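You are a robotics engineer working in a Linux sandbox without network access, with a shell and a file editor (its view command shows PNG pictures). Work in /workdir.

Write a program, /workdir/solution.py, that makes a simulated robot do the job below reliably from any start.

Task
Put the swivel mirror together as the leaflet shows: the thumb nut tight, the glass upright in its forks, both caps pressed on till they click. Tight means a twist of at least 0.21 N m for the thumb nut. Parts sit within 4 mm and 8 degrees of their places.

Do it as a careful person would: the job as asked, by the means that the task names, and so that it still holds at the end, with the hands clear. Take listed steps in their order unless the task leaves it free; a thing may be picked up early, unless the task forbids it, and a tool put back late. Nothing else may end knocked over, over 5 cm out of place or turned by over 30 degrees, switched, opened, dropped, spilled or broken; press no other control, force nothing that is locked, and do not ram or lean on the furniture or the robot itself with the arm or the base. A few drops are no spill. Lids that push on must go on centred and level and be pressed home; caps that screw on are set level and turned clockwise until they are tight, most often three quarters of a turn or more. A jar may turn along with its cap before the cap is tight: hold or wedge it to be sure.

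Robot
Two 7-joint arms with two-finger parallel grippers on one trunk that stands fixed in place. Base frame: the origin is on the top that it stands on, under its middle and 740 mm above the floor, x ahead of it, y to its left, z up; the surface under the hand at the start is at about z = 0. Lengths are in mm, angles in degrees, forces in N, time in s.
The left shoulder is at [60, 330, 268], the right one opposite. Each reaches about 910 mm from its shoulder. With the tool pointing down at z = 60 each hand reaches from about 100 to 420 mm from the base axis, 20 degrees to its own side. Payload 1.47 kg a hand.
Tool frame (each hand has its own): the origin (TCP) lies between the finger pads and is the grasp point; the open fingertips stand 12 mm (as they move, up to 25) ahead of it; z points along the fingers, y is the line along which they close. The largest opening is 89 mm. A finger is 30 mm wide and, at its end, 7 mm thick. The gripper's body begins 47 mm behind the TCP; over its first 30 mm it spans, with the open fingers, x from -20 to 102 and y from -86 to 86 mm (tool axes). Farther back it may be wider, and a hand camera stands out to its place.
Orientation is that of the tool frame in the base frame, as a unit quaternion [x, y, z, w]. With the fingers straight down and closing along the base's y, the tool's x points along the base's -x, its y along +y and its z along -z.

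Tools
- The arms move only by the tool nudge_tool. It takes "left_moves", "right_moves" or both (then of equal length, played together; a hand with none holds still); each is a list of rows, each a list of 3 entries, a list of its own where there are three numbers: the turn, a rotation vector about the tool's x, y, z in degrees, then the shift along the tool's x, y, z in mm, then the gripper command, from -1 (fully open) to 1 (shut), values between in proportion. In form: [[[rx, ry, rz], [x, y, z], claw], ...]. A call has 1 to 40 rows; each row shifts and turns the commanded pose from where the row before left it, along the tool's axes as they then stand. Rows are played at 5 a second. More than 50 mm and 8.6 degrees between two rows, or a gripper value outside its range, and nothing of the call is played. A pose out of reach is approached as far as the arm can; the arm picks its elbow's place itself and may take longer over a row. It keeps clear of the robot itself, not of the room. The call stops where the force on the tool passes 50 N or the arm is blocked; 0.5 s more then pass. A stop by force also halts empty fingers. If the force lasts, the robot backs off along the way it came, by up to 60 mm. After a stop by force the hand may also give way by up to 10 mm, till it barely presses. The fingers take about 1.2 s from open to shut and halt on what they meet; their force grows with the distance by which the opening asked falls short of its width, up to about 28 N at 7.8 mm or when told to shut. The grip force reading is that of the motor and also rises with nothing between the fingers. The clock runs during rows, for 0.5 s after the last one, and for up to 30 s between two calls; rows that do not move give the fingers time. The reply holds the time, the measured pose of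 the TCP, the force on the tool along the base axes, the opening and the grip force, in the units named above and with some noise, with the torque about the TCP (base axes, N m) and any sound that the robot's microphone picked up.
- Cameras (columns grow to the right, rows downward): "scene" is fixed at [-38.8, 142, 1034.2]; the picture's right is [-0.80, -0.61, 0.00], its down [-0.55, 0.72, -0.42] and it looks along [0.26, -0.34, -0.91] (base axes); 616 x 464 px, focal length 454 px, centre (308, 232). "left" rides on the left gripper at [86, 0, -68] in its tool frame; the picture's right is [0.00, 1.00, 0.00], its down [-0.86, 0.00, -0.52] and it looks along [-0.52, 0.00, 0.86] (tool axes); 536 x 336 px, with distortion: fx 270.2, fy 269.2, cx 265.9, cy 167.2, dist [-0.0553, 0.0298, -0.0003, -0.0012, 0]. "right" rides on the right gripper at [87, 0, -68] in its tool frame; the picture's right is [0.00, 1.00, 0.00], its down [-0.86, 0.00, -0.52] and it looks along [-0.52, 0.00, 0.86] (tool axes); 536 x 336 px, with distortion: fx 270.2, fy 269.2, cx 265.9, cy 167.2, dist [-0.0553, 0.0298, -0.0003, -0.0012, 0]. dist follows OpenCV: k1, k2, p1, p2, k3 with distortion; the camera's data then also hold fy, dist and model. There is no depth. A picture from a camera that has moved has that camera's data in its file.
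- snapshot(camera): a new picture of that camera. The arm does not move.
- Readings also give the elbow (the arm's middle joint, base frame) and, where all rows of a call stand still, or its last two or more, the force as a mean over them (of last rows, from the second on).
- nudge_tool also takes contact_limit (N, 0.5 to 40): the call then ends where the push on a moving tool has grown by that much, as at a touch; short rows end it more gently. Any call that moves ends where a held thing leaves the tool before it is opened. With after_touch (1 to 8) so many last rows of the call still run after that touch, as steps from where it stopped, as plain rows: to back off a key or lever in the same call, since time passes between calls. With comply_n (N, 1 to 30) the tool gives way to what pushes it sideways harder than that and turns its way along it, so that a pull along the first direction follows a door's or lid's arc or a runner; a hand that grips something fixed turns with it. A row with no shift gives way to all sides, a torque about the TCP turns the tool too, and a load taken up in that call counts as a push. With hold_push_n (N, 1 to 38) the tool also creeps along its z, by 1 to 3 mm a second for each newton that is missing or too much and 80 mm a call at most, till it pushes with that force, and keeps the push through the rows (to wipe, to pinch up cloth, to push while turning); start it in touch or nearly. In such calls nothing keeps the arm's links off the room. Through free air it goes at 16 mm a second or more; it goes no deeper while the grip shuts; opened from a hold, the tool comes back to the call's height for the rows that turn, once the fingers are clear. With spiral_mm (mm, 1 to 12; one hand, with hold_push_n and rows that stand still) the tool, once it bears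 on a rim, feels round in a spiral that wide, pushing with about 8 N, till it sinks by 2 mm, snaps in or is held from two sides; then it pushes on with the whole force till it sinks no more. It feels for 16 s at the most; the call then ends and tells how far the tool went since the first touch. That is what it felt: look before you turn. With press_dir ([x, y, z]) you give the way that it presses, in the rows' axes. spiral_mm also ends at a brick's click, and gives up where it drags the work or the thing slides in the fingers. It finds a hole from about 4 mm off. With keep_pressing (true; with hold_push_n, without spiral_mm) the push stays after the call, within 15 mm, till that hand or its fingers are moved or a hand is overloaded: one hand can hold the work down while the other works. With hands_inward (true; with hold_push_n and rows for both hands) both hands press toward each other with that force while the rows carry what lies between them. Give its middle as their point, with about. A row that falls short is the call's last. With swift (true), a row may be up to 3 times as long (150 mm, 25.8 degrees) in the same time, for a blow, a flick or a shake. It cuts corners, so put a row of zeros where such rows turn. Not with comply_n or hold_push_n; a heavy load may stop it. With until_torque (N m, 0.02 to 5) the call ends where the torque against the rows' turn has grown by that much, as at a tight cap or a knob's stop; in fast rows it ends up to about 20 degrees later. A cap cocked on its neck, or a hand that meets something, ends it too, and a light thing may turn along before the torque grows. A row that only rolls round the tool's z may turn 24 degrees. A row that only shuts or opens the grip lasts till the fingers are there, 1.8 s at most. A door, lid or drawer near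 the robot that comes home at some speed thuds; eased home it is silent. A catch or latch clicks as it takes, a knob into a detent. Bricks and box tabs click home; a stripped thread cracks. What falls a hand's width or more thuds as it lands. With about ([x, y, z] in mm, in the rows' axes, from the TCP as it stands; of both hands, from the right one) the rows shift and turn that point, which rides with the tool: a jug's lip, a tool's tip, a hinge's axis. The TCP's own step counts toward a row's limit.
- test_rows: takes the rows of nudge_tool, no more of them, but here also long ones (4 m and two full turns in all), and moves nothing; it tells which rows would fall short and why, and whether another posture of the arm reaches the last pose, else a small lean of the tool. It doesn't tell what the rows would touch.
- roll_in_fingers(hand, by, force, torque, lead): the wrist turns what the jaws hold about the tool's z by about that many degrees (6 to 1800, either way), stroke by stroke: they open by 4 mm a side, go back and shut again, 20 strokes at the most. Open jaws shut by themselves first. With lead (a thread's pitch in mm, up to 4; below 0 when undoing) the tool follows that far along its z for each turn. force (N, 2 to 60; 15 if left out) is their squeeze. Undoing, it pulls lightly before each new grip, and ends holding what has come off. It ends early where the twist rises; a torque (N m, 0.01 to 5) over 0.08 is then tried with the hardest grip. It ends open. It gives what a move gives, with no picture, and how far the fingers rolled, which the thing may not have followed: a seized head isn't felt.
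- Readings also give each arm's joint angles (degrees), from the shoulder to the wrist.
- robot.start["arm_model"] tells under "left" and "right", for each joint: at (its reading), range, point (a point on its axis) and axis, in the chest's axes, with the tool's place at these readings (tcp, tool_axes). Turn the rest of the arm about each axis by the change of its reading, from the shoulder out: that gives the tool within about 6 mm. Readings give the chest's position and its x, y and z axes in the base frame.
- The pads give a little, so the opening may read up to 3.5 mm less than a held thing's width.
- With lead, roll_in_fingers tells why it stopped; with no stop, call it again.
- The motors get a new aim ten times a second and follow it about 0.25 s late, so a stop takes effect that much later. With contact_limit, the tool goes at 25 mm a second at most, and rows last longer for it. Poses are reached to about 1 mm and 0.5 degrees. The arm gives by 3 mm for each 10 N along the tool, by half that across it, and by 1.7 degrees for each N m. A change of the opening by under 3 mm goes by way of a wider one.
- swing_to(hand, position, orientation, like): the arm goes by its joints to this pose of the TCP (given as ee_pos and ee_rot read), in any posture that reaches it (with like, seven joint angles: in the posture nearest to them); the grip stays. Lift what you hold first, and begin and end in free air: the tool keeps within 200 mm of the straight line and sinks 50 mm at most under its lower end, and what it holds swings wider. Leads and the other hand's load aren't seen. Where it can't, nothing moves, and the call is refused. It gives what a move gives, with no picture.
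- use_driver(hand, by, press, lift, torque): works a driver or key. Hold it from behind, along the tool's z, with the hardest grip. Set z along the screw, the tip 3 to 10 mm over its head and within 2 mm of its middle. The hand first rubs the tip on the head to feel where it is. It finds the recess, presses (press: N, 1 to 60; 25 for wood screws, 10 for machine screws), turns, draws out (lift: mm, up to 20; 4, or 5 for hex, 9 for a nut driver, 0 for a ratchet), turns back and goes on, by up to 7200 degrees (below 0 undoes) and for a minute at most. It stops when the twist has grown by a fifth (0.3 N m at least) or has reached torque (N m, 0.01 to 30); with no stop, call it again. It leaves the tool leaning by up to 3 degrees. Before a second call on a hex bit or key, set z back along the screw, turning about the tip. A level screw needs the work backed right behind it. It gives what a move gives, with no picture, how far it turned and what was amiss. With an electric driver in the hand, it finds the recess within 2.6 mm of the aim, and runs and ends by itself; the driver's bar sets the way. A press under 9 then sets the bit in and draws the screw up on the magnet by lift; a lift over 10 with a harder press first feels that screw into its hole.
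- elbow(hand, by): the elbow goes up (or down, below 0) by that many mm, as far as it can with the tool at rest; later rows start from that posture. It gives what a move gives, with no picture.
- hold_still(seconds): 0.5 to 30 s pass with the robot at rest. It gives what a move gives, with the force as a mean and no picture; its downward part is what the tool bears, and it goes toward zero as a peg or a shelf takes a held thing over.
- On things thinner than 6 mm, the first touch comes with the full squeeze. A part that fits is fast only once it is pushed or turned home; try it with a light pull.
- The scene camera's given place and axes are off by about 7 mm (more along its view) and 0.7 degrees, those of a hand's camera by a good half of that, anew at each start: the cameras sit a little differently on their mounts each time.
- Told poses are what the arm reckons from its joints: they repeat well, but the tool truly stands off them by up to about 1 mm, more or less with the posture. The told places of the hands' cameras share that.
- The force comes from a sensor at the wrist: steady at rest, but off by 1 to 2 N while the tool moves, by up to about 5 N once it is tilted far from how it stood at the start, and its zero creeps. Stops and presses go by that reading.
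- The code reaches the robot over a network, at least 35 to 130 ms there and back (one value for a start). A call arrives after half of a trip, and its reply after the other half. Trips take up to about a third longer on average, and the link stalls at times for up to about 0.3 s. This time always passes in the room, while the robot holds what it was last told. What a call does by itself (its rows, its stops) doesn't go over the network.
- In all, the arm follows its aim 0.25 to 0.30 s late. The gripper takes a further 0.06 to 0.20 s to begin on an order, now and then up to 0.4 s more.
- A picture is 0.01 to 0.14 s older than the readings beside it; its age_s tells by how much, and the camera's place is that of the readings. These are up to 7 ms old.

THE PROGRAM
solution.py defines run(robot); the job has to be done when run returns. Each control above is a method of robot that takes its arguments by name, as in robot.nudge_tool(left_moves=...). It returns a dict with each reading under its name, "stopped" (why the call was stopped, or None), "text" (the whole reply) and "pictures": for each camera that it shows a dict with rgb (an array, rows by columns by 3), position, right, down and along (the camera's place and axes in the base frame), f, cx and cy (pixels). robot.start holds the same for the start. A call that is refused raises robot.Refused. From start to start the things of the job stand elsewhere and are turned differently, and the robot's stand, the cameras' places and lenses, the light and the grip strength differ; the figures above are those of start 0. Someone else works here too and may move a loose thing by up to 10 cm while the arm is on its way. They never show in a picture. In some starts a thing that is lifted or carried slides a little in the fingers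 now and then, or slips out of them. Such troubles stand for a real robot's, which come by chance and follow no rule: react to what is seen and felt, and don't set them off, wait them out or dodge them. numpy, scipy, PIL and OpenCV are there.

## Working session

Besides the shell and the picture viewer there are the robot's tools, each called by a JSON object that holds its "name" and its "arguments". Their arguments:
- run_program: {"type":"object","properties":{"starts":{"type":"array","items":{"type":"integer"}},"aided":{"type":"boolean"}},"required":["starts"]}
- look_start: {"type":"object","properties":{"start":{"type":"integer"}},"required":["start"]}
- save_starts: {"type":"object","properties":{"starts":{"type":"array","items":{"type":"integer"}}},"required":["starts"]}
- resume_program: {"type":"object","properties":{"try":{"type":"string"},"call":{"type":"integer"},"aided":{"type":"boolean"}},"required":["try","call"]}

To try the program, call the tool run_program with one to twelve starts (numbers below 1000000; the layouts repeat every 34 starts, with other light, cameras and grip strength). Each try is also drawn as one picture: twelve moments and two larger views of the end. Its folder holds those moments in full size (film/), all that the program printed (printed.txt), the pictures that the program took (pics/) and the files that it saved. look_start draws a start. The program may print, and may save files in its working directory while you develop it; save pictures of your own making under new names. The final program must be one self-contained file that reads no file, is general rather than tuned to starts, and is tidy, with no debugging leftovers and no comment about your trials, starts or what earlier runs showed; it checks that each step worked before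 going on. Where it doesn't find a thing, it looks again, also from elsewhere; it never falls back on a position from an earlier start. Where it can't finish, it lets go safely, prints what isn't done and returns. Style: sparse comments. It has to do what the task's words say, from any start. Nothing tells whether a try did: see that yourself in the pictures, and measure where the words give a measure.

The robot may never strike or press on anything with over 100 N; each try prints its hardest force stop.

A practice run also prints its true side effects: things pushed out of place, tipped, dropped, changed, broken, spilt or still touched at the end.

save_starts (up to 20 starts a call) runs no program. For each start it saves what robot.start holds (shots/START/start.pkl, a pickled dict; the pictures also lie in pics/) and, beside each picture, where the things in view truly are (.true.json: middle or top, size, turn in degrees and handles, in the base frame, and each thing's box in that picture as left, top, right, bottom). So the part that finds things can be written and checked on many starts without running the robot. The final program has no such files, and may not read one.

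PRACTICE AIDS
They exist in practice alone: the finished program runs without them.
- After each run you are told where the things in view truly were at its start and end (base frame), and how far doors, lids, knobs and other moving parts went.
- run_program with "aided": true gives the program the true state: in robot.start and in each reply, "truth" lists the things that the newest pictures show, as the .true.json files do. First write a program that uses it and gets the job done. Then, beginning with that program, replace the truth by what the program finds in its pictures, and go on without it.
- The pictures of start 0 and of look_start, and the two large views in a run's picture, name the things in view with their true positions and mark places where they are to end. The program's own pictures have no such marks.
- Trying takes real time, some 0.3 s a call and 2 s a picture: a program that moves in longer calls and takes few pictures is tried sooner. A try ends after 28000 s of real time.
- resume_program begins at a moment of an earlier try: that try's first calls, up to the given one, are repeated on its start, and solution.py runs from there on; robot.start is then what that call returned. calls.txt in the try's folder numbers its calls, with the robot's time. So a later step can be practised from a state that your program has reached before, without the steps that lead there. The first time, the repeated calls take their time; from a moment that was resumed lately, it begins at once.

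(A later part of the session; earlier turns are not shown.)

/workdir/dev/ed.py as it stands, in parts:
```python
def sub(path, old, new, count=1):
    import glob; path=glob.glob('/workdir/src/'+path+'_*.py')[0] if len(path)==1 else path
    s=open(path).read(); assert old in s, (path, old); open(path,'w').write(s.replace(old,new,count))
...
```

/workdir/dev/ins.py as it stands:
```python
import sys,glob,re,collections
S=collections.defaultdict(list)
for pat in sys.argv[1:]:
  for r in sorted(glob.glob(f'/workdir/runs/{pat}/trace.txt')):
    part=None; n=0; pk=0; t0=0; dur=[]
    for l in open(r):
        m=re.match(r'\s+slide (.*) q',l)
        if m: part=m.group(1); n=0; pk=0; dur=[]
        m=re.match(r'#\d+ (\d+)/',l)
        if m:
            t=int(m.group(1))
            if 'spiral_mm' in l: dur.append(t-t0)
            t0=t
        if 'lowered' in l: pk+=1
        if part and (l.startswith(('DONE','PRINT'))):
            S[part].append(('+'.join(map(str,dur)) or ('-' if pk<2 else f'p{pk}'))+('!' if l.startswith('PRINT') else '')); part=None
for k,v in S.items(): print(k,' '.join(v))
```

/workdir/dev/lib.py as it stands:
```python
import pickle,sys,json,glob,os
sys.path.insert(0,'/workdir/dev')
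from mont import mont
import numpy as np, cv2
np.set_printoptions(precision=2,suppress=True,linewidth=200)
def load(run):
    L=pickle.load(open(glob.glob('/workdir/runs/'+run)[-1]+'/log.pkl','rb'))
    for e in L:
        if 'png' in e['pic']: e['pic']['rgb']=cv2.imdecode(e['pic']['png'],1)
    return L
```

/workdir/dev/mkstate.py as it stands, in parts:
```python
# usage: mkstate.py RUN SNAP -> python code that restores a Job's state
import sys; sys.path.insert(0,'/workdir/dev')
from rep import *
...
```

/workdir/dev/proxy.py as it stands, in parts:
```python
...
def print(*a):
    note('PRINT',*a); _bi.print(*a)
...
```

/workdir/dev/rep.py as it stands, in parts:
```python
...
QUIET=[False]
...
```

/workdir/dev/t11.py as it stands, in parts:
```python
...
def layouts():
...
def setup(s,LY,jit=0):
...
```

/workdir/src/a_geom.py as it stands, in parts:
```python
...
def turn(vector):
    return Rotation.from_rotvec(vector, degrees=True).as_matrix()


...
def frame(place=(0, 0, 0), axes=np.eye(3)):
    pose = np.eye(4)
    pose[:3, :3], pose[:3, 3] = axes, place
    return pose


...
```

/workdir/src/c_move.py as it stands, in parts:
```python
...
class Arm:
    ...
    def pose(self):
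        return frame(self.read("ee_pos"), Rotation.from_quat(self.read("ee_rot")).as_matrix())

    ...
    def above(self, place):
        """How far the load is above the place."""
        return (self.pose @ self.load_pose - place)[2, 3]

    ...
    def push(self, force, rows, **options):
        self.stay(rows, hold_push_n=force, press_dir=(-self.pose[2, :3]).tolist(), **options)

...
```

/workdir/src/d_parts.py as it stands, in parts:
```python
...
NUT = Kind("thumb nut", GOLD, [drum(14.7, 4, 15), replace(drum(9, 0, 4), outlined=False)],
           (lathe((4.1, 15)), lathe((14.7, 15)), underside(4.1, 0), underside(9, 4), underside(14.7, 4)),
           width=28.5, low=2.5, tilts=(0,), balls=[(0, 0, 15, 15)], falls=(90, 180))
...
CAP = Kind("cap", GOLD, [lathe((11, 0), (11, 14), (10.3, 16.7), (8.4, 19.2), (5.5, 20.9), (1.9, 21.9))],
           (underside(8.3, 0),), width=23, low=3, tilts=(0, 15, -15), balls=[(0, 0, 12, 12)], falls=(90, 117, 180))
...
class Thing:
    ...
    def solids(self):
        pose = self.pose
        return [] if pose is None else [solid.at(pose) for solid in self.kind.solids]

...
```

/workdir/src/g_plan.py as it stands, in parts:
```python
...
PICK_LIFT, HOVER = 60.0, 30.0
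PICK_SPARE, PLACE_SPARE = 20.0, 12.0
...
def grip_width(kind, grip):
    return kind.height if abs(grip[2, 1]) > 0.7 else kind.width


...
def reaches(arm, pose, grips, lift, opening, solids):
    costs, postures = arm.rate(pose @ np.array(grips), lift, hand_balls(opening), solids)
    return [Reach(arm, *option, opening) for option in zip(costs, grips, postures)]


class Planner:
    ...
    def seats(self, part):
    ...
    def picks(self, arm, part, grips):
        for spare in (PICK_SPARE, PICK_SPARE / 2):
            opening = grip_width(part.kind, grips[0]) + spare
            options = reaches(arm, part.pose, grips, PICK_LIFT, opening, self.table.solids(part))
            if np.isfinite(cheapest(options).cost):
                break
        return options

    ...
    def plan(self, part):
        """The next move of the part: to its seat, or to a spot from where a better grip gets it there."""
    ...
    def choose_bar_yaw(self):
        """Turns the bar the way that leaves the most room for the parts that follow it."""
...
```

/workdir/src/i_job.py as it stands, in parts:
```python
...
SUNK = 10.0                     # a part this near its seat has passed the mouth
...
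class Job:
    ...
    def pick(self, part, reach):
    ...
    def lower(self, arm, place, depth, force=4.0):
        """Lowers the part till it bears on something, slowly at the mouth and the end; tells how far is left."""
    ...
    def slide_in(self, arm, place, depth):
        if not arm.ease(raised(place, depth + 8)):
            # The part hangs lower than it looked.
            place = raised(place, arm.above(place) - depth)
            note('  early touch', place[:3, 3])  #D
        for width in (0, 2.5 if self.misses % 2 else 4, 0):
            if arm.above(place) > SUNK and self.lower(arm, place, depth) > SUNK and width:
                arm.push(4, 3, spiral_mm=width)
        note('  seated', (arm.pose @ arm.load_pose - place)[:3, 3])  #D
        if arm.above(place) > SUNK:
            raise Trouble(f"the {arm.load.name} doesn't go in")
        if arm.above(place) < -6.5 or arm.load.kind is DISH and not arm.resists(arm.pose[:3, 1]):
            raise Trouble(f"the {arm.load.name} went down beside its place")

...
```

```bash
cd /workdir && cat src/e_view.py src/f_table.py
```

```text
# ---------------------------------------------------------------- pictures

def log_colour(rgb):
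    red, green, blue = np.log(cv2.GaussianBlur(rgb.astype(np.float32), (0, 0), 0.6) + 12).transpose(2, 0, 1)
    return np.dstack([red - green, blue - green, green])


def told_pose(picture):
    axes = np.array([picture[key] for key in ("right", "down", "along")], float).T
    return frame(picture["position"], Rotation.from_matrix(axes).as_matrix())


def finger_solids(opening):
    tip, pad = tip_reach(opening), opening / 2
    return [solid for side in (-1, 1) for solid in (box(33, 12, tip - 40, tip + 2, y=side * (pad + 4.3)),
                                                    box(33, 20, tip - 60, tip - 20, y=side * (pad + 9)),
                                                    box(33, 50, -90, tip - 42, y=side * (pad + 24)))]


class Camera:
    def __init__(self, picture, tool):
        self.focal = np.array([picture["f"], picture.get("fy", picture["f"])], float)
        self.centre = np.array([picture["cx"], picture["cy"]], float)
        self.dist = np.array(picture.get("dist", np.zeros(5)), float)
        self.size = np.array(picture["rgb"].shape[1::-1])
        self.told = self.mount = inv(tool) @ told_pose(picture)
        self.table = None

    def learn_table(self, pictures):
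        """The table top is the bluest large surface; colours are judged against it."""
        colours = np.vstack([log_colour(rgb)[::4, ::4].reshape(-1, 3) for rgb in pictures])
        colours = colours[colours[:, 2] > np.median(colours[:, 2]) - 0.35]
        blueness = colours[:, 1] - colours[:, 0]
        self.table = np.median(colours[blueness > np.percentile(blueness, 60)], 0)


class View:
    """What a hand's camera shows, or would show, from one pose of the tool."""

    def __init__(self, camera, tool, opening, rgb=None, load=()):
        self.camera, self.tool, self.opening, self.rgb = camera, tool, opening, rgb
        self.in_hand = [solid.at(tool) for solid in (*finger_solids(opening), *load)]

    @property
    def pose(self):
        return self.tool @ self.camera.mount

    @cached_property
    def classes(self):
        red, blue, light = (log_colour(self.rgb) - self.camera.table).transpose(2, 0, 1)
        depth, hue = np.hypot(red, blue), np.degrees(np.arctan2(-blue, red))
        return np.select([(depth > 0.22) & (np.abs(hue) < 28), (depth > 0.27) & (hue > 57) & (hue < 100),
                          (depth > 0.3) & (hue > 28) & (hue < 100), (light < -0.6) & (depth > 0.06), depth < 0.085],
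                         [PINK, GOLD, WOOD, DARK, TABLE], PALE).astype(np.uint8)

    @cached_property
    def tones(self):
        mix = np.array([[0.2, 0.3, 0.1], [1, -1, 0], [0, -1, 1]], np.float32)
        return cv2.GaussianBlur(self.rgb.astype(np.float32), (0, 0), 0.6) @ mix.T

    def local(self, points):
        pose = self.pose
        return (points - pose[:3, 3]) @ pose[:3, :3]

    def project(self, points):
        local = self.local(points)
        x, y = np.moveaxis(local[..., :2] / np.maximum(local[..., 2:], 5), -1, 0)
        k1, k2, p1, p2, k3 = self.camera.dist
        r = np.minimum(x * x + y * y, 2.0)
        scale = 1 + r * (k1 + r * (k2 + r * k3)) + 2 * (p1 * y + p2 * x)
        return np.stack([x * scale + p2 * r, y * scale + p1 * r], -1) * self.camera.focal + self.camera.centre

    def at_height(self, pixels, height):
        flat = (np.array(pixels, float).reshape(-1, 1, 2) - self.camera.centre) / self.camera.focal
        flat = cv2.undistortPoints(flat, np.eye(3), self.camera.dist)[:, 0]
        rays, eye = np.c_[flat, np.ones(len(flat))] @ self.pose[:3, :3].T, self.pose[:3, 3]
        return eye + rays * ((height - eye[2]) / np.minimum(rays[:, 2:], -0.05))

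    def sees(self, points, solids=()):
        """Which points are in the picture and not behind the fingers or the solids."""
        pixels = self.project(points)
        seen = (pixels > 3).all(1) & (pixels < self.camera.size - 4).all(1) & (self.local(points)[:, 2] > 20)
        for solid in (*self.in_hand, *solids):
            if seen.any():
                seen[seen] = ~solid.hides(points[seen], self.pose[:3, 3])
        return seen

    def classes_at(self, points):
        seen, found = self.sees(points), np.full(len(points), -1)
        columns, rows = np.rint(self.project(points[seen])).astype(int).T
        found[seen] = self.classes[rows, columns]
        return found

    def without(self, colour, solids):
        """A copy for finding that colour, blind to it on the solids and with the pink parts as background."""
        view, pixels = copy(self), np.argwhere(self.classes == colour)
        view.classes = np.where((self.classes == PINK) & (colour != PINK), TABLE, self.classes)
        if len(pixels):
            rows, columns = pixels[~self.sees(self.at_height(pixels[:, ::-1], 0), solids)].T
            view.classes[rows, columns] = DARK
        return view

    def blobs(self, colour):
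        mask = cv2.morphologyEx((self.classes == colour).astype(np.uint8), cv2.MORPH_OPEN, np.ones((3, 3)))
        count, labels, stats, _ = cv2.connectedComponentsWithStats(mask)
        for label, (left, top, width, height, _) in enumerate(stats[1:], 1):
            yield np.argwhere(labels[top:top + height, left:left + width] == label)[:, ::-1] + (left, top)

    def overlap(self, solid, colour):
        """How well the colour fills the solid's outline, how much table is round it, and the weight of this."""
        hull = cv2.convexHull(self.project(solid.corners).astype(np.float32))[:, 0]
        area = cv2.contourArea(hull)
        rim = int(np.clip(math.sqrt(area) * 0.35, 4, 25))
        bounds = np.clip([hull.min(0) - rim, hull.max(0) + rim + 2], 0, self.camera.size)
        (left, top), (right, bottom) = bounds.astype(int)
        if area < 4 or right <= left or bottom <= top:
            return 0.0, 0.0, 0.0
        classes = self.classes[top:bottom, left:right]
        fine = np.zeros((3 * (bottom - top), 3 * (right - left)), np.uint8)
        cv2.fillConvexPoly(fine, np.rint((hull - (left, top)) * 3 + 1).astype(np.int32), 1)
        inside = np.ascontiguousarray(fine[1::3, 1::3])
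        within = np.bincount(classes[inside > 0], minlength=6)
        around = np.bincount(classes[cv2.dilate(inside, np.ones((2 * rim + 1,) * 2, np.uint8)) > inside], minlength=6)
        known = 0.7 * (within[colour] + within[TABLE]) + 0.3 * (within.sum() - within[DARK])
        return (within[colour] / max(known + around[colour], 1), around[TABLE] / max(around.sum() - around[DARK], 1),
                known / math.sqrt(area))

    def outline(self, shape, solids):
        """Visible points on the shape's outline, with their outward directions in the picture."""
        local = self.local(shape.corners)
        if local[:, 2].min() < 5:
            return np.zeros((0, 3)), np.zeros((0, 2))
        flat = local[:, :2] / local[:, 2:] * self.camera.focal
        order = cv2.convexHull(flat.astype(np.float32), returnPoints=False)[:, 0]
        order = np.r_[order, order[0]]
        run = np.r_[0, np.cumsum(norm(np.diff(flat[order], axis=0)))]
        stops = np.arange(1, run[-1] - 0.1, 3.0)
        points, nexts = (np.stack([np.interp(at, run, axis) for axis in shape.corners[order].T], 1)
                         for at in (stops, stops + 0.1))
        seen = self.sees(points, [solid for solid in solids if not np.allclose(solid.pose, shape.pose)])
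        along = unit(self.project(nexts[seen]) - self.project(points[seen]))
        return points[seen], along[:, ::-1] * (1, -1)

    def finger_outline(self):
        """The same for the wide open fingers."""
        tip, pad = 10.8, 44.45
        lines = [((15, pad + 2.5, tip), (15, pad + 5.5, tip), Z),
                 ((10, pad - 0.55, tip - 1), (-10, pad - 0.55, tip - 1), -Y),
                 ((-15, pad + 0.2, tip - 6), (-15, pad + 0.2, tip - 30), -Y),
                 ((15, pad + 7.6, tip - 2), (15, pad + 7.6, tip - 14), Y)]
        points, normals = [], []
        for (first, last, out), side in product(lines, ((1, 1, 1), (1, -1, 1))):
            line = np.linspace(first, last, 8)
            pixels, beside = (self.project(carry(self.tool, p * side)) for p in (line, line + out))
            normal = unit(pixels[-1] - pixels[0])[::-1] * (1, -1)
            points.append(carry(self.tool, line * side))
            normals += [normal * np.sign(normal @ (beside[0] - pixels[0]))] * 8
        return np.vstack(points), np.array(normals)

    def finger_shift(self, brightest):
        """Roughly how far the camera sits from where it is thought to, going by the dark fingers."""
        points, normals = self.finger_outline()
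        across = np.arange(-13, 13.1, 0.65)
        shifts = np.array(list(product(across, across, np.arange(-21, 21.1, 1.5))))
        pixels = self.project(points - (shifts @ self.pose[:3, :3].T)[:, None])
        outside, inside = (np.clip(np.rint(pixels + normals * by), 0, self.camera.size - 1).astype(int).T
                           for by in (2, -2))
        light = np.log(brightest.max(2) + 12.0)
        contrast = np.clip(light[outside[1], outside[0]] - light[inside[1], inside[0]], 0, 0.7)
        return shifts[contrast.sum(0).argmax()]

    def edges(self, points, normals, reach):
        """How far along its normal the best edge near each point lies, and whether there is one."""
        steps = np.arange(-reach - 1, reach + 1.01, 0.5)
        samples = (self.project(points)[:, None] + steps[:, None] * normals[:, None]).astype(np.float32)
        profile = cv2.remap(self.tones, samples[..., 0], samples[..., 1], cv2.INTER_CUBIC,
                            borderMode=cv2.BORDER_REPLICATE)
        slope = norm(profile[:, 2:] - profile[:, :-2])
        before, here, after = slope[:, :-2], slope[:, 1:-1], slope[:, 2:]
        merit = np.where((here >= before) & (here > after), here / (1 + (steps[2:-2] / reach) ** 2), 0)
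        best = np.arange(len(points)), merit.argmax(1)
        between = (after[best] - before[best]) / np.maximum(2 * here[best] - before[best] - after[best], 1e-6) / 4
        return steps[2:-2][best[1]] + np.clip(between, -0.25, 0.25), merit[best] > 2.5

    def leverage(self, points, normals, pivot):
        """Pixels that the points move along their normals for each mm and degree about the pivot."""
        pixels = self.project(points)
        shifts = np.stack([((self.project(points + 0.1 * axis) - pixels) * normals).sum(1) * 10
                           for axis in pivot[:3, :3].T], 1)
        return np.hstack([shifts, np.radians(np.cross(carry(inv(pivot), points), shifts))])


def twist(values):
    return frame(values[:3], turn(values[3:]))


def robust_step(rows, offsets, weights, values, spreads, scale):
    """Least squares step that discounts outliers and keeps the values within about their spreads."""
    step = np.zeros(len(values))
    for _ in range(6):
        weighted = rows.T * weights / (1 + ((offsets - rows @ step) / scale) ** 2)
        step = np.linalg.solve(weighted @ rows + np.diag(spreads ** -2), weighted @ offsets - values / spreads ** 2)
    return step


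# ---------------------------------------------------------------- finding and measuring

def best_of(pairs):
    return max(pairs, key=lambda pair: pair[0])[1]


def score(kind, pose, views):
    """How well the pictures agree that such a thing stands there on the bare table, 0 to 1."""
    body = kind.solids[0].at(pose)
    fill, bare, weight = np.array([view.overlap(body, kind.colour) for view in views]).T
    total = weight.sum() + 2
    return fill @ weight / total * min(1.0, bare @ weight / total / 0.35)


def rim_share(pose, views):
    """How much of the upper rim of a glass at that pose looks pink."""
    rim = carry(pose, [(x, 0, 60 + z) for x, z in hoop(58, 48) if z > 0])
    classes = np.concatenate([view.classes_at(rim) for view in views])
    return (classes == PINK).sum() / ((classes >= 0).sum() + 1)


def climb(kind, pose, views):
    """The best scoring pose nearby."""
    best, size = score(kind, pose, views), max(kind.solids[0].half)
    moves = [(X, 0), (-X, 0), (Y, 0), (-Y, 0)]
    if not kind.is_round or lean(pose[:3, 2]) > 45:
        moves += [(0 * X, 80 / size), (0 * X, -80 / size)]
    step = size / 4
    while step > 0.6 + size / 120:
        middle = frame(kind.solids[0].at(pose).pose[:3, 3])
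        trials = [middle @ frame(way * step, turn(Z * yaw * step)) @ inv(middle) @ pose for way, yaw in moves]
        scores = [score(kind, trial, views) for trial in trials]
        if max(scores) > best:
            best, pose = max(scores), trials[np.argmax(scores)]
        else:
            step /= 2
    return best, pose


def guesses(kind, rest, views):
    """Poses that would explain patches of the kind's colour."""
    body = kind.solids[0].at(rest)
    for view in views:
        for blob in view.blobs(kind.colour):
            spots = view.at_height(blob[::len(blob) // 300 + 1], body.pose[2, 3])
            along = np.linalg.eigh(np.cov(spots[:, :2].T))[1][:, 1]
            pose = frame(spots.mean(0), turn(Z * heading(along))) @ frame(-body.pose[:3, 3]) @ rest
            pixels = view.project(kind.solids[0].at(pose).corners).astype(np.float32)
            if 0.2 * len(blob) < cv2.contourArea(cv2.convexHull(pixels)) * 0.4 < 1.8 * len(blob):
                yield pose


def foot_guesses(views):
    """The foot mirrors whatever is round it, so it is found by its rim: each edge votes for a middle."""
    (radius, _, height), borders = FOOT.corners[0], np.arange(-1100, 1101, 4.0)
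    votes = 0
    for view in views:
        grey = cv2.GaussianBlur(view.rgb[..., 1], (0, 0), 1)
        edges = cv2.Canny(grey, 12, 24) > 0
        if edges.any():
            pixels = np.argwhere(edges)[:, ::-1]
            slopes = np.stack([cv2.Sobel(grey, cv2.CV_32F, *order, ksize=7)[edges] for order in ((0, 1), (1, 0))], 1)
            points, nexts = (view.at_height(at, height) for at in (pixels, pixels + unit(slopes) * (1, -1)))
            across = np.cross(unit(nexts - points), Z) * radius
            votes += np.histogram2d(*np.vstack([points + across, points - across]).T[:2], borders)[0]
    votes = cv2.GaussianBlur(votes, (0, 0), 1) - cv2.GaussianBlur(votes, (0, 0), 3)
    for _ in range(7):
        column, row = cv2.minMaxLoc(votes)[3]
        cv2.circle(votes, (column, row), 8, 0, -1)
        yield frame((borders[row] + 2, borders[column] + 2, 0))


def leaflet_guesses(views):
    """The leaflet is where there are small pink patches on paper."""
    spots = []
    for view in views:
        paper = cv2.blur((view.classes == PALE).astype(np.float32), (41, 41))
        middles = [blob.mean(0).astype(int) for blob in view.blobs(PINK)]
        spots += [view.at_height(at, 130)[0] for at in middles if paper[at[1], at[0]] > 0.7]
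    for (x, y), yaw in product([(0, 0), *hoop(70, 4)] if spots else [], range(0, 360, 30)):
        yield frame(np.median(spots, 0) + (x, y, -130), turn(Z * yaw))


def matches(kind, poses, views, count):
    """The best few distinct places among the guessed poses, as (score, pose)."""
    chosen = []
    for first, pose in sorted(((score(kind, pose, views), pose) for pose in poses), key=lambda m: -m[0]):
        if first > 0.2 and len(chosen) < count and all(norm(pose[:3, 3] - p[:3, 3]) > 20 for _, p in chosen):
            chosen.append(climb(kind, pose, views))
    return chosen


FLAT = (5, 5, 0.7, 0, 0, 5)


def align(groups, views, solids, spread=FLAT, pivot=None, reach=6.0, calibrate=False):
    """Moves the first thing of each group till the group's outlines lie on the pictures' edges.

    The spread tells how far it may be off, in mm and degrees about the pivot.
    Returns the share of the outlines that then has an edge.
    """
    cameras = list(dict.fromkeys(view.camera for view in views)) if calibrate else []
    poses, mounts = [group[0].pose for group in groups], [camera.mount for camera in cameras]
    pivots = [frame(pose[:3, 3]) if pivot is None else pivot for pose in poses]
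    spreads = np.r_[[*spread] * len(groups) + [4, 4, 4, 0.6, 0.6, 0.6] * len(cameras), 0.3] + 1e-4
    for index, (group, pose) in enumerate(zip(groups, poses)):
        if all(thing.kind.is_round for thing in group) and lean(pose[:3, 2]) < 45:
            spreads[6 * index + 5] = 1e-4
    values = np.zeros(len(spreads))
    for span in (reach, reach * 0.7, max(reach * 0.4, 2), 1.5, 1.5):
        rows, offsets, weights = [], [], []
        for view in views:
            outlines = [(index, view.outline(shape, solids + [s for thing in group for s in thing.solids]))
                        for index, group in enumerate(groups) for member in group for shape in member.shapes]
            for index, (points, normals) in outlines + [(None, view.finger_outline()) for _ in cameras[:1]]:
                if not len(points):
                    continue
                block = np.zeros((len(points), len(groups) + len(cameras), 6))
                if index is not None:
                    block[:, index] = view.leverage(points, normals, pivots[index] @ frame(values[6 * index:][:3]))
                if calibrate:
                    block[:, len(groups) + cameras.index(view.camera)] = -view.leverage(points, normals, view.pose)
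                # The last unknown is by how much blur makes outlines look wider.
                rows.append(np.c_[block.reshape(len(points), -1), np.full(len(points), index is not None)])
                offset, found = view.edges(points, normals, span)
                offsets.append(offset)
                weights.append(found)
        if sum(map(len, rows)) < 12:
            return 0.0
        rows, offsets, weights = np.vstack(rows), np.concatenate(offsets), np.concatenate(weights)
        step = robust_step(rows, offsets, weights, values, spreads, span / 3)
        values += step
        changes = [twist(v) for v in values[:-1].reshape(-1, 6)]
        for group, pose, about, change in zip(groups, poses, pivots, changes):
            group[0].pose = about @ change @ inv(about) @ pose
        for camera, mount, change in zip(cameras, mounts, changes[len(groups):]):
            camera.mount = mount @ change
    return float(np.mean(weights & (np.abs(offsets - rows @ step) < 1)))


def sightings(kind, height, views, solids):
    """Where such a thing seems to stand upright at that height, as (certainty, pose)."""
    def edge_share(pose):
        return align([[Thing(kind, local=pose)]], views, solids, reach=4)

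    def workable(poses):
        return [p for p in poses if norm(p[:3, 3]) < 1100 and clearance(p[None, :3, 3] + Z * 5, 0, solids) > 0]

    if kind is FOOT:
        return [(edge_share(pose) - 0.15, pose) for pose in workable(foot_guesses(views))]
    if kind is LEAFLET:
        return matches(kind, workable(leaflet_guesses(views)), views, 3)
    found = matches(kind, workable(guesses(kind, frame(Z * height), views)), views, 4 if kind is CAP else 3)
    return [(0.6 * value + 0.4 * edge_share(pose), pose) for value, pose in found]


def floor_under(point, solids):
    """Height of what lies below the point."""
    line = np.linspace(point * (1, 1, 0), point, 200)
    return line[clearance(line[:, None], 0, solids) < 0, 2].max(initial=0)


def fallen_sightings(kind, views, solids):
    """The same for a part that may lie any way up, and lean or lie on other things."""
    def middle_of(pose):
        return kind.solids[0].at(pose).pose[:3, 3]

    def judge(start, spread):
        part = Thing(kind, local=climb(kind, start, views)[1])
        for reach in (10, 4) if kind.colour == PINK else (3, 3):
            share = align([[part]], views, solids, spread, frame(middle_of(part.pose)), reach)
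        corners = carry(part.pose, kind.corners)
        leans = norm(part.pose[2, :3] - start[2, :3]) > 0.09
        gap = corners[:, 2].min()
        if leans:
            gap = min(gap, max(clearance(np.vstack(np.linspace(corners, corners.mean(0), 12)), 3, solids), 0))
        else:
            gap -= floor_under(middle_of(part.pose), solids)
        doubt = 0.04 * (spread is not FLAT) + 0.05 * leans + max(abs(gap) - 1.5, 0) / 15
        return 0.3 * score(kind, part.pose, views) + 0.7 * share - doubt, part.pose

    rests = [kind.grounded(spin(X * angle)) for angle in (0, *kind.falls)]
    poses = [pose for rest in rests for height in range(0, 210, 11)
             for pose in guesses(kind, raised(spin(Z * 90 * kind.is_round) @ rest, height), views)]
    for (_, guess), rest in product(matches(kind, poses, views, 2), rests):
        middle = middle_of(guess)
        for yaw in range(0, 360, 60 if kind.colour == GOLD and abs(rest[2, 2]) < 0.9 else 360):
            pose = frame(middle, turn(Z * (heading(guess[:3, 0]) + yaw))) @ frame(-middle_of(rest)) @ rest
            yield judge(raised(kind.grounded(pose), floor_under(middle, solids)), FLAT)
            yield judge(pose, (5, 5, 5, 7, 7, 7))


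class Table:
    """What stands where."""

    def __init__(self, robot_body):
        self.robot_body = robot_body
        self.foot, self.dish, self.sleeve, self.bar, self.nut, self.leaflet = map(
            Thing, (FOOT, DISH, SLEEVE, BAR, NUT, LEAFLET))
        self.holders = [Thing(POST_HOLDER), Thing(GLASS_HOLDER)]
        self.posts = [Thing(POST, self.holders[0], frame((x, 0, 3))) for x in (-32, 32)]
        self.glass = Thing(GLASS, self.holders[1], frame(Z * 4))
        self.caps = [Thing(CAP), Thing(CAP)]
        self.parts = [self.dish, self.sleeve, self.bar, self.nut, *self.posts, self.glass, *self.caps]
        self.things = [self.foot, *self.holders, self.leaflet, *self.parts]
        self.wall = []
        self.spots = np.zeros((0, 3))

    def solids(self, *skipped):
        return self.wall + [solid for thing in self.things if thing not in skipped for solid in thing.solids]

    def pile(self, base):
        return [base] + [thing for thing in self.things if thing.rests_on(base)]

    def find(self, things, views):
        """Gives those of the things a new pose that the pictures show; the others are lost."""
        def showing(thing):
            covered = thing is self.foot and self.dish.on is thing
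            return (DISH, self.dish.local[2, 3]) if covered else (thing.kind, 0)

        found = []
        for kind, height in dict.fromkeys(map(showing, things)):
            for value, pose in sightings(kind, height, views, self.robot_body):
                if value > 0.45:
                    bonus = rim_share(raised(pose, 4), views) if kind is GLASS_HOLDER else 0.05 * (kind is NUT)
                    found.append((value + bonus, pose, kind, height))
        for thing in things:
            thing.lost = True
        for value, pose, kind, height in sorted(found, key=lambda match: -match[0]):
            thing = next((t for t in things if t.lost and showing(t) == (kind, height)), None)
            others = self.solids(*(t for t in self.things if t.root.lost))
            if thing and clearance(kind.solids[0].at(pose).pose[None, :3, 3], 0, others) > 3:
                if thing is self.foot and thing.pose is not None:
                    pose = frame(pose[:3, 3], thing.pose[:3, :3])
                thing.pose, thing.lost = raised(pose, -height), False
                note('found', thing.name, value, 'next', max([v for v, p, k, _ in found if (k is kind) != (norm((p - pose)[:3, 3]) < 20)] or [0]), pose[:3, 3], heading(pose[:3, 0]))  #D

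    def find_again(self, thing, views):
        if thing not in self.parts:
            self.find([thing], views)
            return
        thing.lost = True
        known = [other for other in self.things if not other.root.lost]
        alike = [solid for other in known if other.kind.colour == thing.kind.colour or other is self.leaflet
                 for solid in other.solids]
        views = [view.without(thing.kind.colour, alike + self.wall + self.robot_body) for view in views]
        solids = [solid for other in known for solid in other.solids] + self.robot_body
        found = [match for match in fallen_sightings(thing.kind, views, solids) if match[0] > 0.58]
        if found:
            thing.pose = best_of(found)
            thing.level, thing.lost = thing.pose[2, 3], False
            note('found again', thing.name, thing.solids[0].pose[:3, 3], *[f'{v:.2f}/{lean(p[:3, 2]):.0f}' for v, p in sorted(found, key=lambda m: -m[0])[:6]])  #D

    @staticmethod
    def best_turn(thing, pivot, axis, points, views):
        """The pose, turned about the pivot's axis, in which the most of a pink thing's points look pink."""
        poses = [pivot @ spin(axis * angle) @ inv(pivot) @ thing.pose for angle in range(-90, 90)]
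        classes = np.hstack([view.classes_at(np.vstack([carry(pose, points) for pose in poses])).reshape(180, -1)
                             for view in views])
        votes = 2 * (classes == PINK).sum(1) - (classes >= 0).sum(1)
        return poses[np.argmax(sum(np.roll(votes, by) for by in range(-3, 4)))]

    def find_top(self, views, shoulders):
        """Notes where the table top is bare, and the wall along its edge behind the leaflet."""
        grid = np.stack(np.meshgrid(np.arange(-300, 1000, 10.0), np.arange(-1000, 1000, 10.0), [0.0]), -1)[:, :, 0]
        classes = np.array([view.classes_at(grid.reshape(-1, 3)) for view in views])
        votes, voters = (m.sum(0).reshape(grid.shape[:2]) for m in (classes == TABLE, classes >= 0))
        self.spots = grid[cv2.erode(np.uint8(votes * 2 > voters), np.ones((15, 15)), borderValue=0) > 0]
        top = grid[cv2.morphologyEx(np.uint8(votes > 0), cv2.MORPH_OPEN, np.ones((9, 9))) > 0]
        if self.leaflet.pose is not None and len(top):
            yaw = heading(self.leaflet.pose[:3, 1])
            yaw += wrap(cv2.minAreaRect(top[:, :2].astype(np.float32))[2] - yaw, 90)
            way = turn(Z * yaw) @ X
            back = (carry(self.leaflet.pose, LEAFLET.corners) @ way).max()
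            self.wall = [wall(yaw, max(back + 10, (shoulders @ way).max() + ELBOW_ROOM))]
```

```bash
cd /workdir && ls runs 2>/dev/null | tail -3; ls | head -30; cat dev/tr.sh; cat dev/ed.py; cat dev/t29.py
```

```text
025_start184
025_start189
025_start190
__pycache__
dev
pics
runs
shots
solution.py
src
start0
view
#!/bin/bash
# usage: tr.sh RUN [width]
grep -v -e "hold_ " runs/$1/trace.txt | sed "s/\.0\([],]\)/\1/g; s/, /,/g; s/'//g; s/contact_limit/cl/; s/ T \[[^]]*,\([^],]*\)\]/ Tz \1/; s/  */ /g; s/nudge //; s/\[ /[/g; s/-0\. /0 /g; s/\. / /g; s/ (\(left\|right\) hand)//; s/\(op [0-9.]*\) [0-9.]*/\1/" | cut -c1-${2:-170}
def sub(path, old, new, count=1):
    import glob; path=glob.glob('/workdir/src/'+path+'_*.py')[0] if len(path)==1 else path
    s=open(path).read(); assert old in s, (path, old); open(path,'w').write(s.replace(old,new,count))
def between(path, a, b, new):
    import glob; path=glob.glob('/workdir/src/'+path+'_*.py')[0] if len(path)==1 else path
    s=open(path).read(); i=s.index(a); k=s.index(b,i) if b else len(s); open(path,'w').write(s[:i]+new+s[k:])
from rep import *
QUIET[0]=True
r=Rep('025_start171'); r.at(43); tb=r.tb; pl=r.j.planner; nut=tb.nut
print(nut.pose[:3,3], tb.foot.pose[:3,3],heading(tb.bar.pose[:3,0]))
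for yaw in (20,-8,60,90):
  tb.bar.pose=frame(tb.bar.pose[:3,3],turn(Z*yaw)); print('bar',yaw)
  for arm in r.rig.arms:
   for tilt in TILTS:
    grips=[grip_pose(NUT,y,tilt) for y in NUT.yaws]
    o=pl.picks(arm,nut,grips)
    l=[(round(heading((nut.pose@x.grip)[:3,0])),round(x.cost)) for x in o if np.isfinite(x.cost)]
    if l: print(arm.name,tilt,l)
for tilt in TILTS:
  best=[]
  for y in NUT.yaws:
    G=nut.pose@grip_pose(NUT,y,tilt); b=hand_balls(38.5); c=carry(G,b[:,:3])
    g=[clearance(c,b[:,3],t.solids) for t in (tb.foot,tb.dish,tb.sleeve)]
    best.append((min(g).round(1),round(heading(G[:3,0])),np.round(g,1)))
  print(tilt,sorted(best,key=lambda b:-b[0])[:3])
```

```bash
cd /workdir && OMP_NUM_THREADS=1 python3 dev/ins.py "025_*" 2>&1 | cut -c1-220 | head -60
```

```text
dish 9 - 9 - - 5! - - 3! 9 - - 13 p2
sleeve p2 15 - - - - - - - 25 10 9
cross bar p2 - - - 5 6 p2 - - - 5 -
thumb nut - - - - -! p4 - p4 - - -! - -
post p2 p2 5 5 8 5 4 p2 - 6 4 - 19 16 19 5 4 5 6 p2 5 -
glass - - - - - - - - - - -
cap - - - - - - - - - - p5 - - - - - - - - - -
```

```bash
cd /workdir && for r in 025_start174 025_start181; do echo == $r; dev/tr.sh $r 200 | awk '/PLAN dish/{f=1} f{print; n++} /DONE fit the dish/{exit}' | grep -n -e lowered -e spiral -e seated -e "doesn" -e slide | cut -c1-260; done
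```

```text
== 025_start174
53: slide dish q 1.08 1.08 [0.01 0 0 ] 0.00
60:#82 115/152 l slide_in/ease/line {cl: 6} [310.8,-271.1,180.1] F [0.4,-0.3,-0.1] Tz -0.01 op 23.60 
61:#83 116/153 l slide_in/ease/line {cl: 6} [310.3,-272.9,174.5] F [0.3,0,-0.4] Tz -0.03 op 23.60 
62:#84 117/155 l slide_in/ease/line {cl: 6} [310.3,-271.1,170.2] F [0.5,-0.2,-0.4] Tz -0.03 op 23.60 
63:#85 118/156 l slide_in/ease/line {cl: 6} [310.7,-271.5,166.4] F [0.5,-0.1,-0.4] Tz -0.04 op 23.60 
65: lowered [0.46 -0.67 106.25]
67: lowered [0.46 -0.8 106.28]
68:#88 127/169 l slide_in/push/stay {hold_push_n: 4,press_dir: ..,spiral_mm: 2.5} [312.3,-271.2,146.4] F [0.6,0.1,0.5] Tz -0.05 op 23.60 STOP row 3: it sank and bears again,or is held from two sides the 
70: lowered [1.74 0.57 94.17]
71: seated [1.74 0.57 94.17]
72:PRINT the dish doesnt go in
78: slide dish q 1.07 1.07 [-0.01 0 0 ] 0.00
87:#101 143/197 l slide_in/ease/line {cl: 6} [314.1,-270.4,180.2] F [0.3,-0.2,-0.5] Tz -0.04 op 23.20 
88:#102 144/198 l slide_in/ease/line {cl: 6} [313.5,-269.4,174.4] F [0.4,0.1,-0.3] Tz -0.04 op 23.20 
89:#103 145/199 l slide_in/ease/line {cl: 6} [313.8,-270.3,170.8] F [0.5,0,-0.6] Tz -0.05 op 23.20 
90:#104 146/200 l slide_in/ease/line {cl: 6} [313.7,-270.3,166.4] F [0.1,-0.2,-0.8] Tz -0.01 op 23.20 
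94: lowered [0.31 -0.36 -0.06]
95: seated [0.31 -0.36 -0.06]
96:#108 159/218 l slide_in/resists/line {cl: 3} [313.2,-270.4,52.4] F [1.6,0.2,-0.3] Tz -0.06 op 23.20 STOP row 6: touch
97:#109 160/219 l slide_in/resists/line [314,-270.5,52.2] F [-0.1,-0.1,-0.5] Tz -0.02 op 23.20 
== 025_start181
43: slide dish q 1.07 1.07 [-0.05 0 0 ] 0.00
50:#69 103/128 l slide_in/ease/line {cl: 6} [333.2,0,179.5] F [-0.2,0.3,-1.4] Tz 0 op 23.20 
51:#70 104/129 l slide_in/ease/line {cl: 6} [332.9,-0.2,173.3] F [-0.4,0.4,-1.2] Tz 0 op 23.20 
52:#71 105/130 l slide_in/ease/line {cl: 6} [333.8,0.3,170] F [-0.1,0.5,-1.5] Tz -0.02 op 23.20 
53:#72 106/132 l slide_in/ease/line {cl: 6} [333.1,-0.3,164.9] F [-0.5,0.1,-1.5] Tz 0.02 op 23.20 
55: lowered [0.02 0.06 105.73]
57: lowered [0.02 -0.04 105.73]
58:#75 113/142 l slide_in/push/stay {hold_push_n: 4,press_dir: ..,spiral_mm: 2.5} [332.9,0.2,146.1] F [-0.1,0.3,0] Tz 0 op 23.20 STOP row 3: it sank and bears again,or is held from two sides the left too
60: lowered [-0.31 0.22 94.46]
61: seated [-0.31 0.22 94.46]
62:PRINT the dish doesnt go in
66: slide dish q 1.08 1.08 [-0.01 0 0 ] 0.00
73:#85 128/166 l slide_in/ease/line {cl: 6} [334.9,0.9,179.2] F [-0.2,0.4,-1.2] Tz 0 op 23.20 
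74:#86 129/167 l slide_in/ease/line {cl: 6} [333,1.3,174.1] F [-0.5,0.5,-1.4] Tz 0.01 op 23.20 
75:#87 130/168 l slide_in/ease/line {cl: 6} [334.9,0.3,169.7] F [-0.3,0.5,-1.5] Tz 0 op 23.20 
76:#88 130/169 l slide_in/ease/line {cl: 6} [333.3,1,164.9] F [-0.1,0.2,-1.2] Tz -0.01 op 23.20 
78: lowered [-0.26 0.16 94.37]
80: lowered [-0.16 0.26 94.37]
81:#91 145/185 l slide_in/push/stay {hold_push_n: 4,press_dir: ..,spiral_mm: 4} [333.5,1.2,83.5] F [0,0.3,-1.3] Tz -0.01 op 23.20 the left tool went since the first touch: [-0.3,0.4,-62.5]
84: lowered [-0.16 0.16 0.27]
85: seated [-0.16 0.16 0.27]
86:#94 151/192 l slide_in/resists/line {cl: 3} [333.7,1.1,51.9] F [0.8,0.9,-1] Tz -0.01 op 23.20 STOP row 4: touch
87:#95 152/193 l slide_in/resists/line [333.7,1.1,51.9] F [0.4,1,-0.9] Tz -0.03 op 23.20 
```

```bash
cd /workdir && cat dev/t25.py; sed -n 1,80p dev/t11.py; cat dev/rep.py
```

```text
from t11 import *
import rep
rep.QUIET[0]=True
LY=layouts()
for s in eval(sys.argv[1]):
    f,j=setup(s,LY); tb=j.table; pl=j.planner; rg=np.random.default_rng(s); o=[]
    for part,ang in (tb.sleeve,90),(tb.bar,90),(tb.nut,180),(tb.caps[0],rg.choice([90,117,180])):
        sv=part.local
        while True:
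            p=frame((rg.uniform(100,700),rg.uniform(-500,500),0),turn(Z*rg.uniform(0,360)))@part.kind.grounded(spin(X*ang))
            if clearance(np.vstack(np.linspace(carry(p,part.kind.corners),p[:3,3],6)),0,tb.solids(part)+j.rig.body)>1: break
        part.local=p; w=part.name[:5]+str(p[:2,3].round()); t0=time.time()
        for k in range(5):
            pn=pl.plan(part)
            if not pn.pick: w+=' NONE'+str([(t.name,round(float(clearance(np.linspace(p[:3,3],p[:3,3]+Z*250,20),0,t.solids)))) for t in tb.things if t is not part and clearance(np.linspace(p[:3,3],p[:3,3]+Z*250,20),0,t.solids)<50]+[round(float(clearance(p[None,:3,3],0,x))) for x in (tb.wall,j.rig.body)]); break
            L=lean(pn.seat.pose[:3,2]); w+=' %s%.0f>%.0f/%.0f'%(pn.pick.arm.name[0],np.degrees(np.arcsin((part.pose@pn.pick.grip)[2,0])),L,pn.cost)
            if min(L,180-L if part.kind in(BAR,SLEEVE) else 180)<45: break
            P=pn.seat.pose; R=turn(unit(np.cross(P[:3,2],Z))*(L-min((90,117 if part.kind is CAP else 90,180),key=lambda a:abs(a-L))))
            part.local=part.kind.grounded(frame(P[:3,3],R@P[:3,:3]))
        part.local=sv; o.append(w+' t%.0f'%(time.time()-t0))
    print(s,' | '.join(o),flush=True)
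# kinematic dry run of all travels
from rep import *
import rep, re
rep.QUIET[0]=len(sys.argv)<3
def layouts():
    out={}
    for l in open('dev/starts.txt'):
        if l.startswith('=='): cur=out.setdefault(int(l.split()[1]),[]); continue
        m=re.match(r'\s+([a-z ]+) (\[.*?\]) (\[.*?\]) (-?\d+)',l)
        if m: c=eval(m[2]); cur.append((NAMES.get(m[1],m[1]),frame((c[0],c[1],0),turn(Z*int(m[4])))))
    for cur in out.values():
        P=[p for n,p in cur if n=='post']
        if len(P)==2: cur.append(('post holder',frame((P[0]+P[1])[:3,3]/2,P[0][:3,:3])))
        cur+=[('glass holder',p) for n,p in cur if n=='glass']
    return out
class Fake(R):
    def __init__(s,st): s.start=st; s.s=dict(st); s.n=0; s.path=0; s.maxq1=0
    def set(s,arm,q):
        T=arm.chain.forward(q)[0][0]; s.s=dict(s.s); s.s.update({arm.name+'_joint angles':q,arm.name+'_ee_pos':T[:3,3],arm.name+'_ee_rot':Rotation.from_matrix(T[:3,:3]).as_quat()}); return s.s
    def swing_to(s,hand,like,**k): s.n+=1; s.maxq1=max(s.maxq1,abs(like[0])); return s.set(s.arms[hand],np.array(like))
def setup(s,LY,jit=0):
    f=Fake(pickle.load(open(f'shots/{s%34}/start.pkl','rb'))); j=Job(f); tb=j.table; f.arms={a.name:a for a in j.rig.arms}
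    for n,p in LY[s%34]:
        t=next((t for t in tb.things if t.name==n and t.on is None and t.pose is None),None)
        if t: t.pose=p; t.lost=False
    rg=np.random.default_rng(s)
    if s>=34:
        for t in rg.choice([tb.foot,tb.foot,tb.dish,tb.sleeve,tb.bar,tb.nut,*tb.caps],2,replace=False):
            for k in range(50):
                if t.pose is None: break
                p=frame(turn(Z*rg.uniform(0,360))@X*rg.uniform(50,100))@t.pose
                if clearance(np.vstack([carry(p,x.corners*k) for x in t.kind.solids for k in (1,.7,.4,0)]),0,tb.solids(t)+j.rig.body)>15: t.pose=p; break
    yw=round(heading(tb.leaflet.pose[:3,1])/45)*45; ax=turn(Z*yw)@X; tb.wall=[wall(yw,max((tb.leaflet.solids[1].corners@ax).max()+10,max(a.chain.shoulder@ax for a in j.rig.arms)+ELBOW_ROOM))]
    tb.spots=np.array(list(product(range(50,600,20),range(-450,450,20),[0.])))
    for a in j.rig.arms if not jit else []:
        sd=np.sign(a.chain.shoulder[1]); g=frame((400,sd*245,370),aim(sd*115))[None]; j.rig.state=f.set(a,a.chain.solve(g,a.chain.elbow_up(g))[0][0])
    return f,j
if __name__=='__main__':
  LY=layouts()
  for s in eval(sys.argv[1]):
    f,j=setup(s,LY); tb=j.table; pl=j.planner; o=[]; t0=time.time()
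    for part in tb.parts:
        if part is tb.bar and part.pose is not None: pl.choose_bar_yaw()
        seat=pl.seats(part)[0]
        for a in j.rig.arms: a.shunned.clear()
        for k in range(5 if part.pose is not None else 0):
            p=pl.plan(part)
            if not p.pick: o.append(part.name[:4]+':NONE'+str(part.pose[:2,3])); break
            seat=p.seat; a=p.pick.arm; sv=part.on,part.local
            o.append(part.name[:4]+':%s%.0f/%.0f'%(a.name[0],np.degrees(np.arcsin(p.pick.grip[2,0])),p.cost))
            try:
                w='pick'; f.s[a.name+'_opening']=part.kind.width+20; a.travel(p.pick.posture,tb.solids(),60)
                f.s[a.name+'_opening']=part.kind.width; a.load,a.load_pose=part,inv(p.pick.grip); part.on=part.local=None
                w='place'; a.travel(pl.delivery(a,seat).posture,tb.solids(),seat.lift(part.kind)); a.load=None
            except Trouble as e:
                if len(sys.argv)>2: g=a.shunned[-1]; E=np.array([a.posture,g]); print(part.name,w,a.name,'from',a.posture.round(),a.pose[:3,3].round(),'to',g.round(),a.chain.forward(g)[0][0,:3,3].round(),'other',a.other.posture.round(),'room',a.room(E,a.tool_balls(),tb.solids()),a.room(E,a.tool_balls(),tb.solids(),True),'\n',a.route(g,tb.solids(),False)); sys.exit()
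                o.append('FAIL-'+w); a.load=None; part.on,part.local=sv; continue
            if seat.base is not None: break
            o.append('relay'+str(seat.pose[:2,3])); part.on,part.local=None,seat.local
        seat=seat if seat.base else pl.seats(part)[0]
        part.on,part.local=seat.base,seat.local
    print(s,*[x for x in o if not re.search(r'[lr](-?0|42)/[2-7]$',x)],'n',f.n,'q1 %.0f'%f.maxq1,'t%.0f'%(time.time()-t0),flush=True)
# offline replay helpers
from lib import *
import time
QUIET=[False]
def note(*a):
    if not QUIET[0]: print(*[f'{x:.2f}' if isinstance(x,float) else x for x in a])
def keep(*a): pass
exec(''.join(open(f).read() for f in sorted(glob.glob('/workdir/src/[a-i]_*.py'))))
NAMES={'mirror foot':'foot','trinket dish':'dish','stem sleeve':'sleeve','fork post':'post','round mirror':'glass','post cap':'cap','mirror holder':'glass holder'}
class R:
    class Refused(Exception): pass
class Rep:
    def __init__(s,run):
        s.L=[None]+load(run); r=R(); r.start=pickle.load(open(glob.glob('/workdir/runs/'+run)[-1]+'/start.pkl','rb')); s.j=Job(r); s.tb=s.j.table; s.rig=s.j.rig; s.eyes=s.j.eyes; s.arms={a.name:a for a in s.rig.arms}
    def at(s,i,cal=True):
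        """restore the state at snapshot i; returns its view"""
        e=s.L[i]; st=e['st']; s.rig.state=e['read']; a=s.arms[e['cam']]
        for t,(on,local,lost) in zip(s.tb.things,st['things']): t.on=None if on is None else s.tb.things[on]; t.local=local; t.lost=lost
        for x in s.rig.arms: x.load=None; x.aimed=x.pose
        if cal:
            for x in s.rig.arms:
                k=[f for f in s.L[1:i+1] if f['cam']==x.name][-1:]; k=[f for f in k if f['st']['tcol'] is not None and not np.allclose(f['st']['mount'],f['st']['told'])] or [f for f in s.L[9:] if f['cam']==x.name][:1]
                if k: c=s.eyes.cameras[x]; c.mount=k[0]['st']['mount']; c.table=k[0]['st']['tcol']
        return s.view(i)
    def view(s,i):
        e=s.L[i]; st=e['st']; a=s.arms[e['cam']]; old=s.rig.state; s.rig.state=e['read']
        a.load=None if st['load'] is None else s.tb.things[st['load']]; a.load_pose=st['load_pose']
        v=s.eyes.view(a,st['tool'],e['pic']['rgb']); v.e=e; v.arm=a; s.rig.state=old; return v
    def truth(s,i,name): return [t for t in s.L[i]['truth'] or [] if NAMES.get(t['name'],t['name'])==name]
def draw(v,things,solids=(),sc=2,crop=None):
    im=cv2.resize(v.rgb[:,:,::-1],None,fx=sc,fy=sc,interpolation=cv2.INTER_CUBIC); P=[]
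    so=list(solids)+[s for t in things for s in t.solids]
    for t in things:
        if t.pose is None: continue
        for sh in t.shapes:
            p,n=v.outline(sh,so)
            for u in v.project(p): cv2.circle(im,tuple(((u+.5)*sc-.5).round().astype(int)),1 if sc>2 else 0,(0,255,0),-1); P.append(u)
    if crop and P:
        c=((np.min(P,0)+np.max(P,0))/2*sc).astype(int); c=np.clip(c,crop//2,np.array(im.shape[1::-1])-crop//2); im=im[c[1]-crop//2:c[1]+crop//2,c[0]-crop//2:c[0]+crop//2]
    return im
def dm(c): d=inv(c.told)@c.mount; return np.r_[d[:3,3],turn_of(d[:3,:3])]
```

```bash
cd /workdir && cp -r src /tmp/src_025 && python3 - <<'E'
import sys; sys.path.insert(0,'/workdir/dev')
from ed import *
sub('i','''        for width in (0, 2.5 if self.misses % 2 else 4, 0):
            if arm.above(place) > SUNK and self.lower(arm, place, depth) > SUNK and width:
                arm.push(4, 3, spiral_mm=width)
''','''        stuck_at = np.inf
        while arm.above(place) > SUNK and SUNK < self.lower(arm, place, depth) < stuck_at - 2:
            stuck_at = arm.above(place)
            arm.push(4, 3, spiral_mm=2.5 if self.misses % 2 else 4)
''')
sub('g','''        for spare in (PICK_SPARE, PICK_SPARE / 2):
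            opening = grip_width(part.kind, grips[0]) + spare
            options = reaches(arm, part.pose, grips, PICK_LIFT, opening, self.table.solids(part))
''','''        """Where there is little room, the fingers open less and take the part nearer to their edge."""
        for spare, aside in ((PICK_SPARE, 0), (PICK_SPARE / 2, 0), (PICK_SPARE / 3, 2.5)):
            opening = grip_width(part.kind, grips[0]) + spare
            moved = [grip @ frame(X * aside * np.clip((part.pose @ grip)[2, 0] * 4, -1, 1)) for grip in grips]
            options = reaches(arm, part.pose, moved, PICK_LIFT, opening, self.table.solids(part))
''')
E
cat > dev/t30.py <<'E'
# nut / cap in the dish groove
from t11 import *
import rep
rep.QUIET[0]=True
LY=layouts()
for s in eval(sys.argv[1]):
    f,j=setup(s,LY); tb=j.table; pl=j.planner; rg=np.random.default_rng(s); o=[]
    if any(p.pose is None for p in tb.parts): continue
    for part in tb.parts[:-1]:
        if part is tb.bar: pl.choose_bar_yaw()
        if part.kind in (NUT,CAP):
            w=part.name[:5]; t0=time.time()
            for a in range(0,360,45):
                part.on=None
                part.local=frame(tb.foot.pose[:3,3]+turn(Z*(pl.bar_yaw+a))@(rg.uniform(28,34),0,22),turn(Z*rg.uniform(0,360)))
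                pn=pl.plan(part)
                w+=' %d:'%a+('NONE' if not pn.pick else '%s%.0f/%.0f/%.0f'%(pn.pick.arm.name[0],np.degrees(np.arcsin((part.pose@pn.pick.grip)[2,0])),pn.cost,pn.pick.opening-part.kind.width))
            o.append(w+' t%.0f'%(time.time()-t0))
        seat=pl.seats(part)[0]; part.on,part.local=seat.base,seat.local
    print(s,'\n   '.join(o),flush=True)
E
(OMP_NUM_THREADS=1 timeout 500 python3 dev/t30.py "[1,5,9]" & OMP_NUM_THREADS=1 timeout 500 python3 dev/t30.py "[12,20,28]"; wait)
```

```text
1 thumb 0:NONE 45:NONE 90:NONE 135:NONE 180:NONE 225:NONE 270:NONE 315:NONE t23
   cap 0:NONE 45:NONE 90:NONE 135:NONE 180:NONE 225:NONE 270:NONE 315:NONE t15
12 thumb 0:NONE 45:NONE 90:NONE 135:NONE 180:NONE 225:NONE 270:NONE 315:NONE t23
   cap 0:NONE 45:NONE 90:NONE 135:NONE 180:NONE 225:NONE 270:r55/34/10 315:NONE t21
20 thumb 0:NONE 45:NONE 90:NONE 135:NONE 180:NONE 225:NONE 270:NONE 315:NONE t26
   cap 0:NONE 45:NONE 90:NONE 135:NONE 180:NONE 225:NONE 270:l55/43/7 315:NONE t24
5 thumb 0:NONE 45:NONE 90:NONE 135:NONE 180:NONE 225:NONE 270:NONE 315:NONE t29
   cap 0:NONE 45:NONE 90:l55/41/10 135:NONE 180:NONE 225:NONE 270:NONE 315:NONE t25
```

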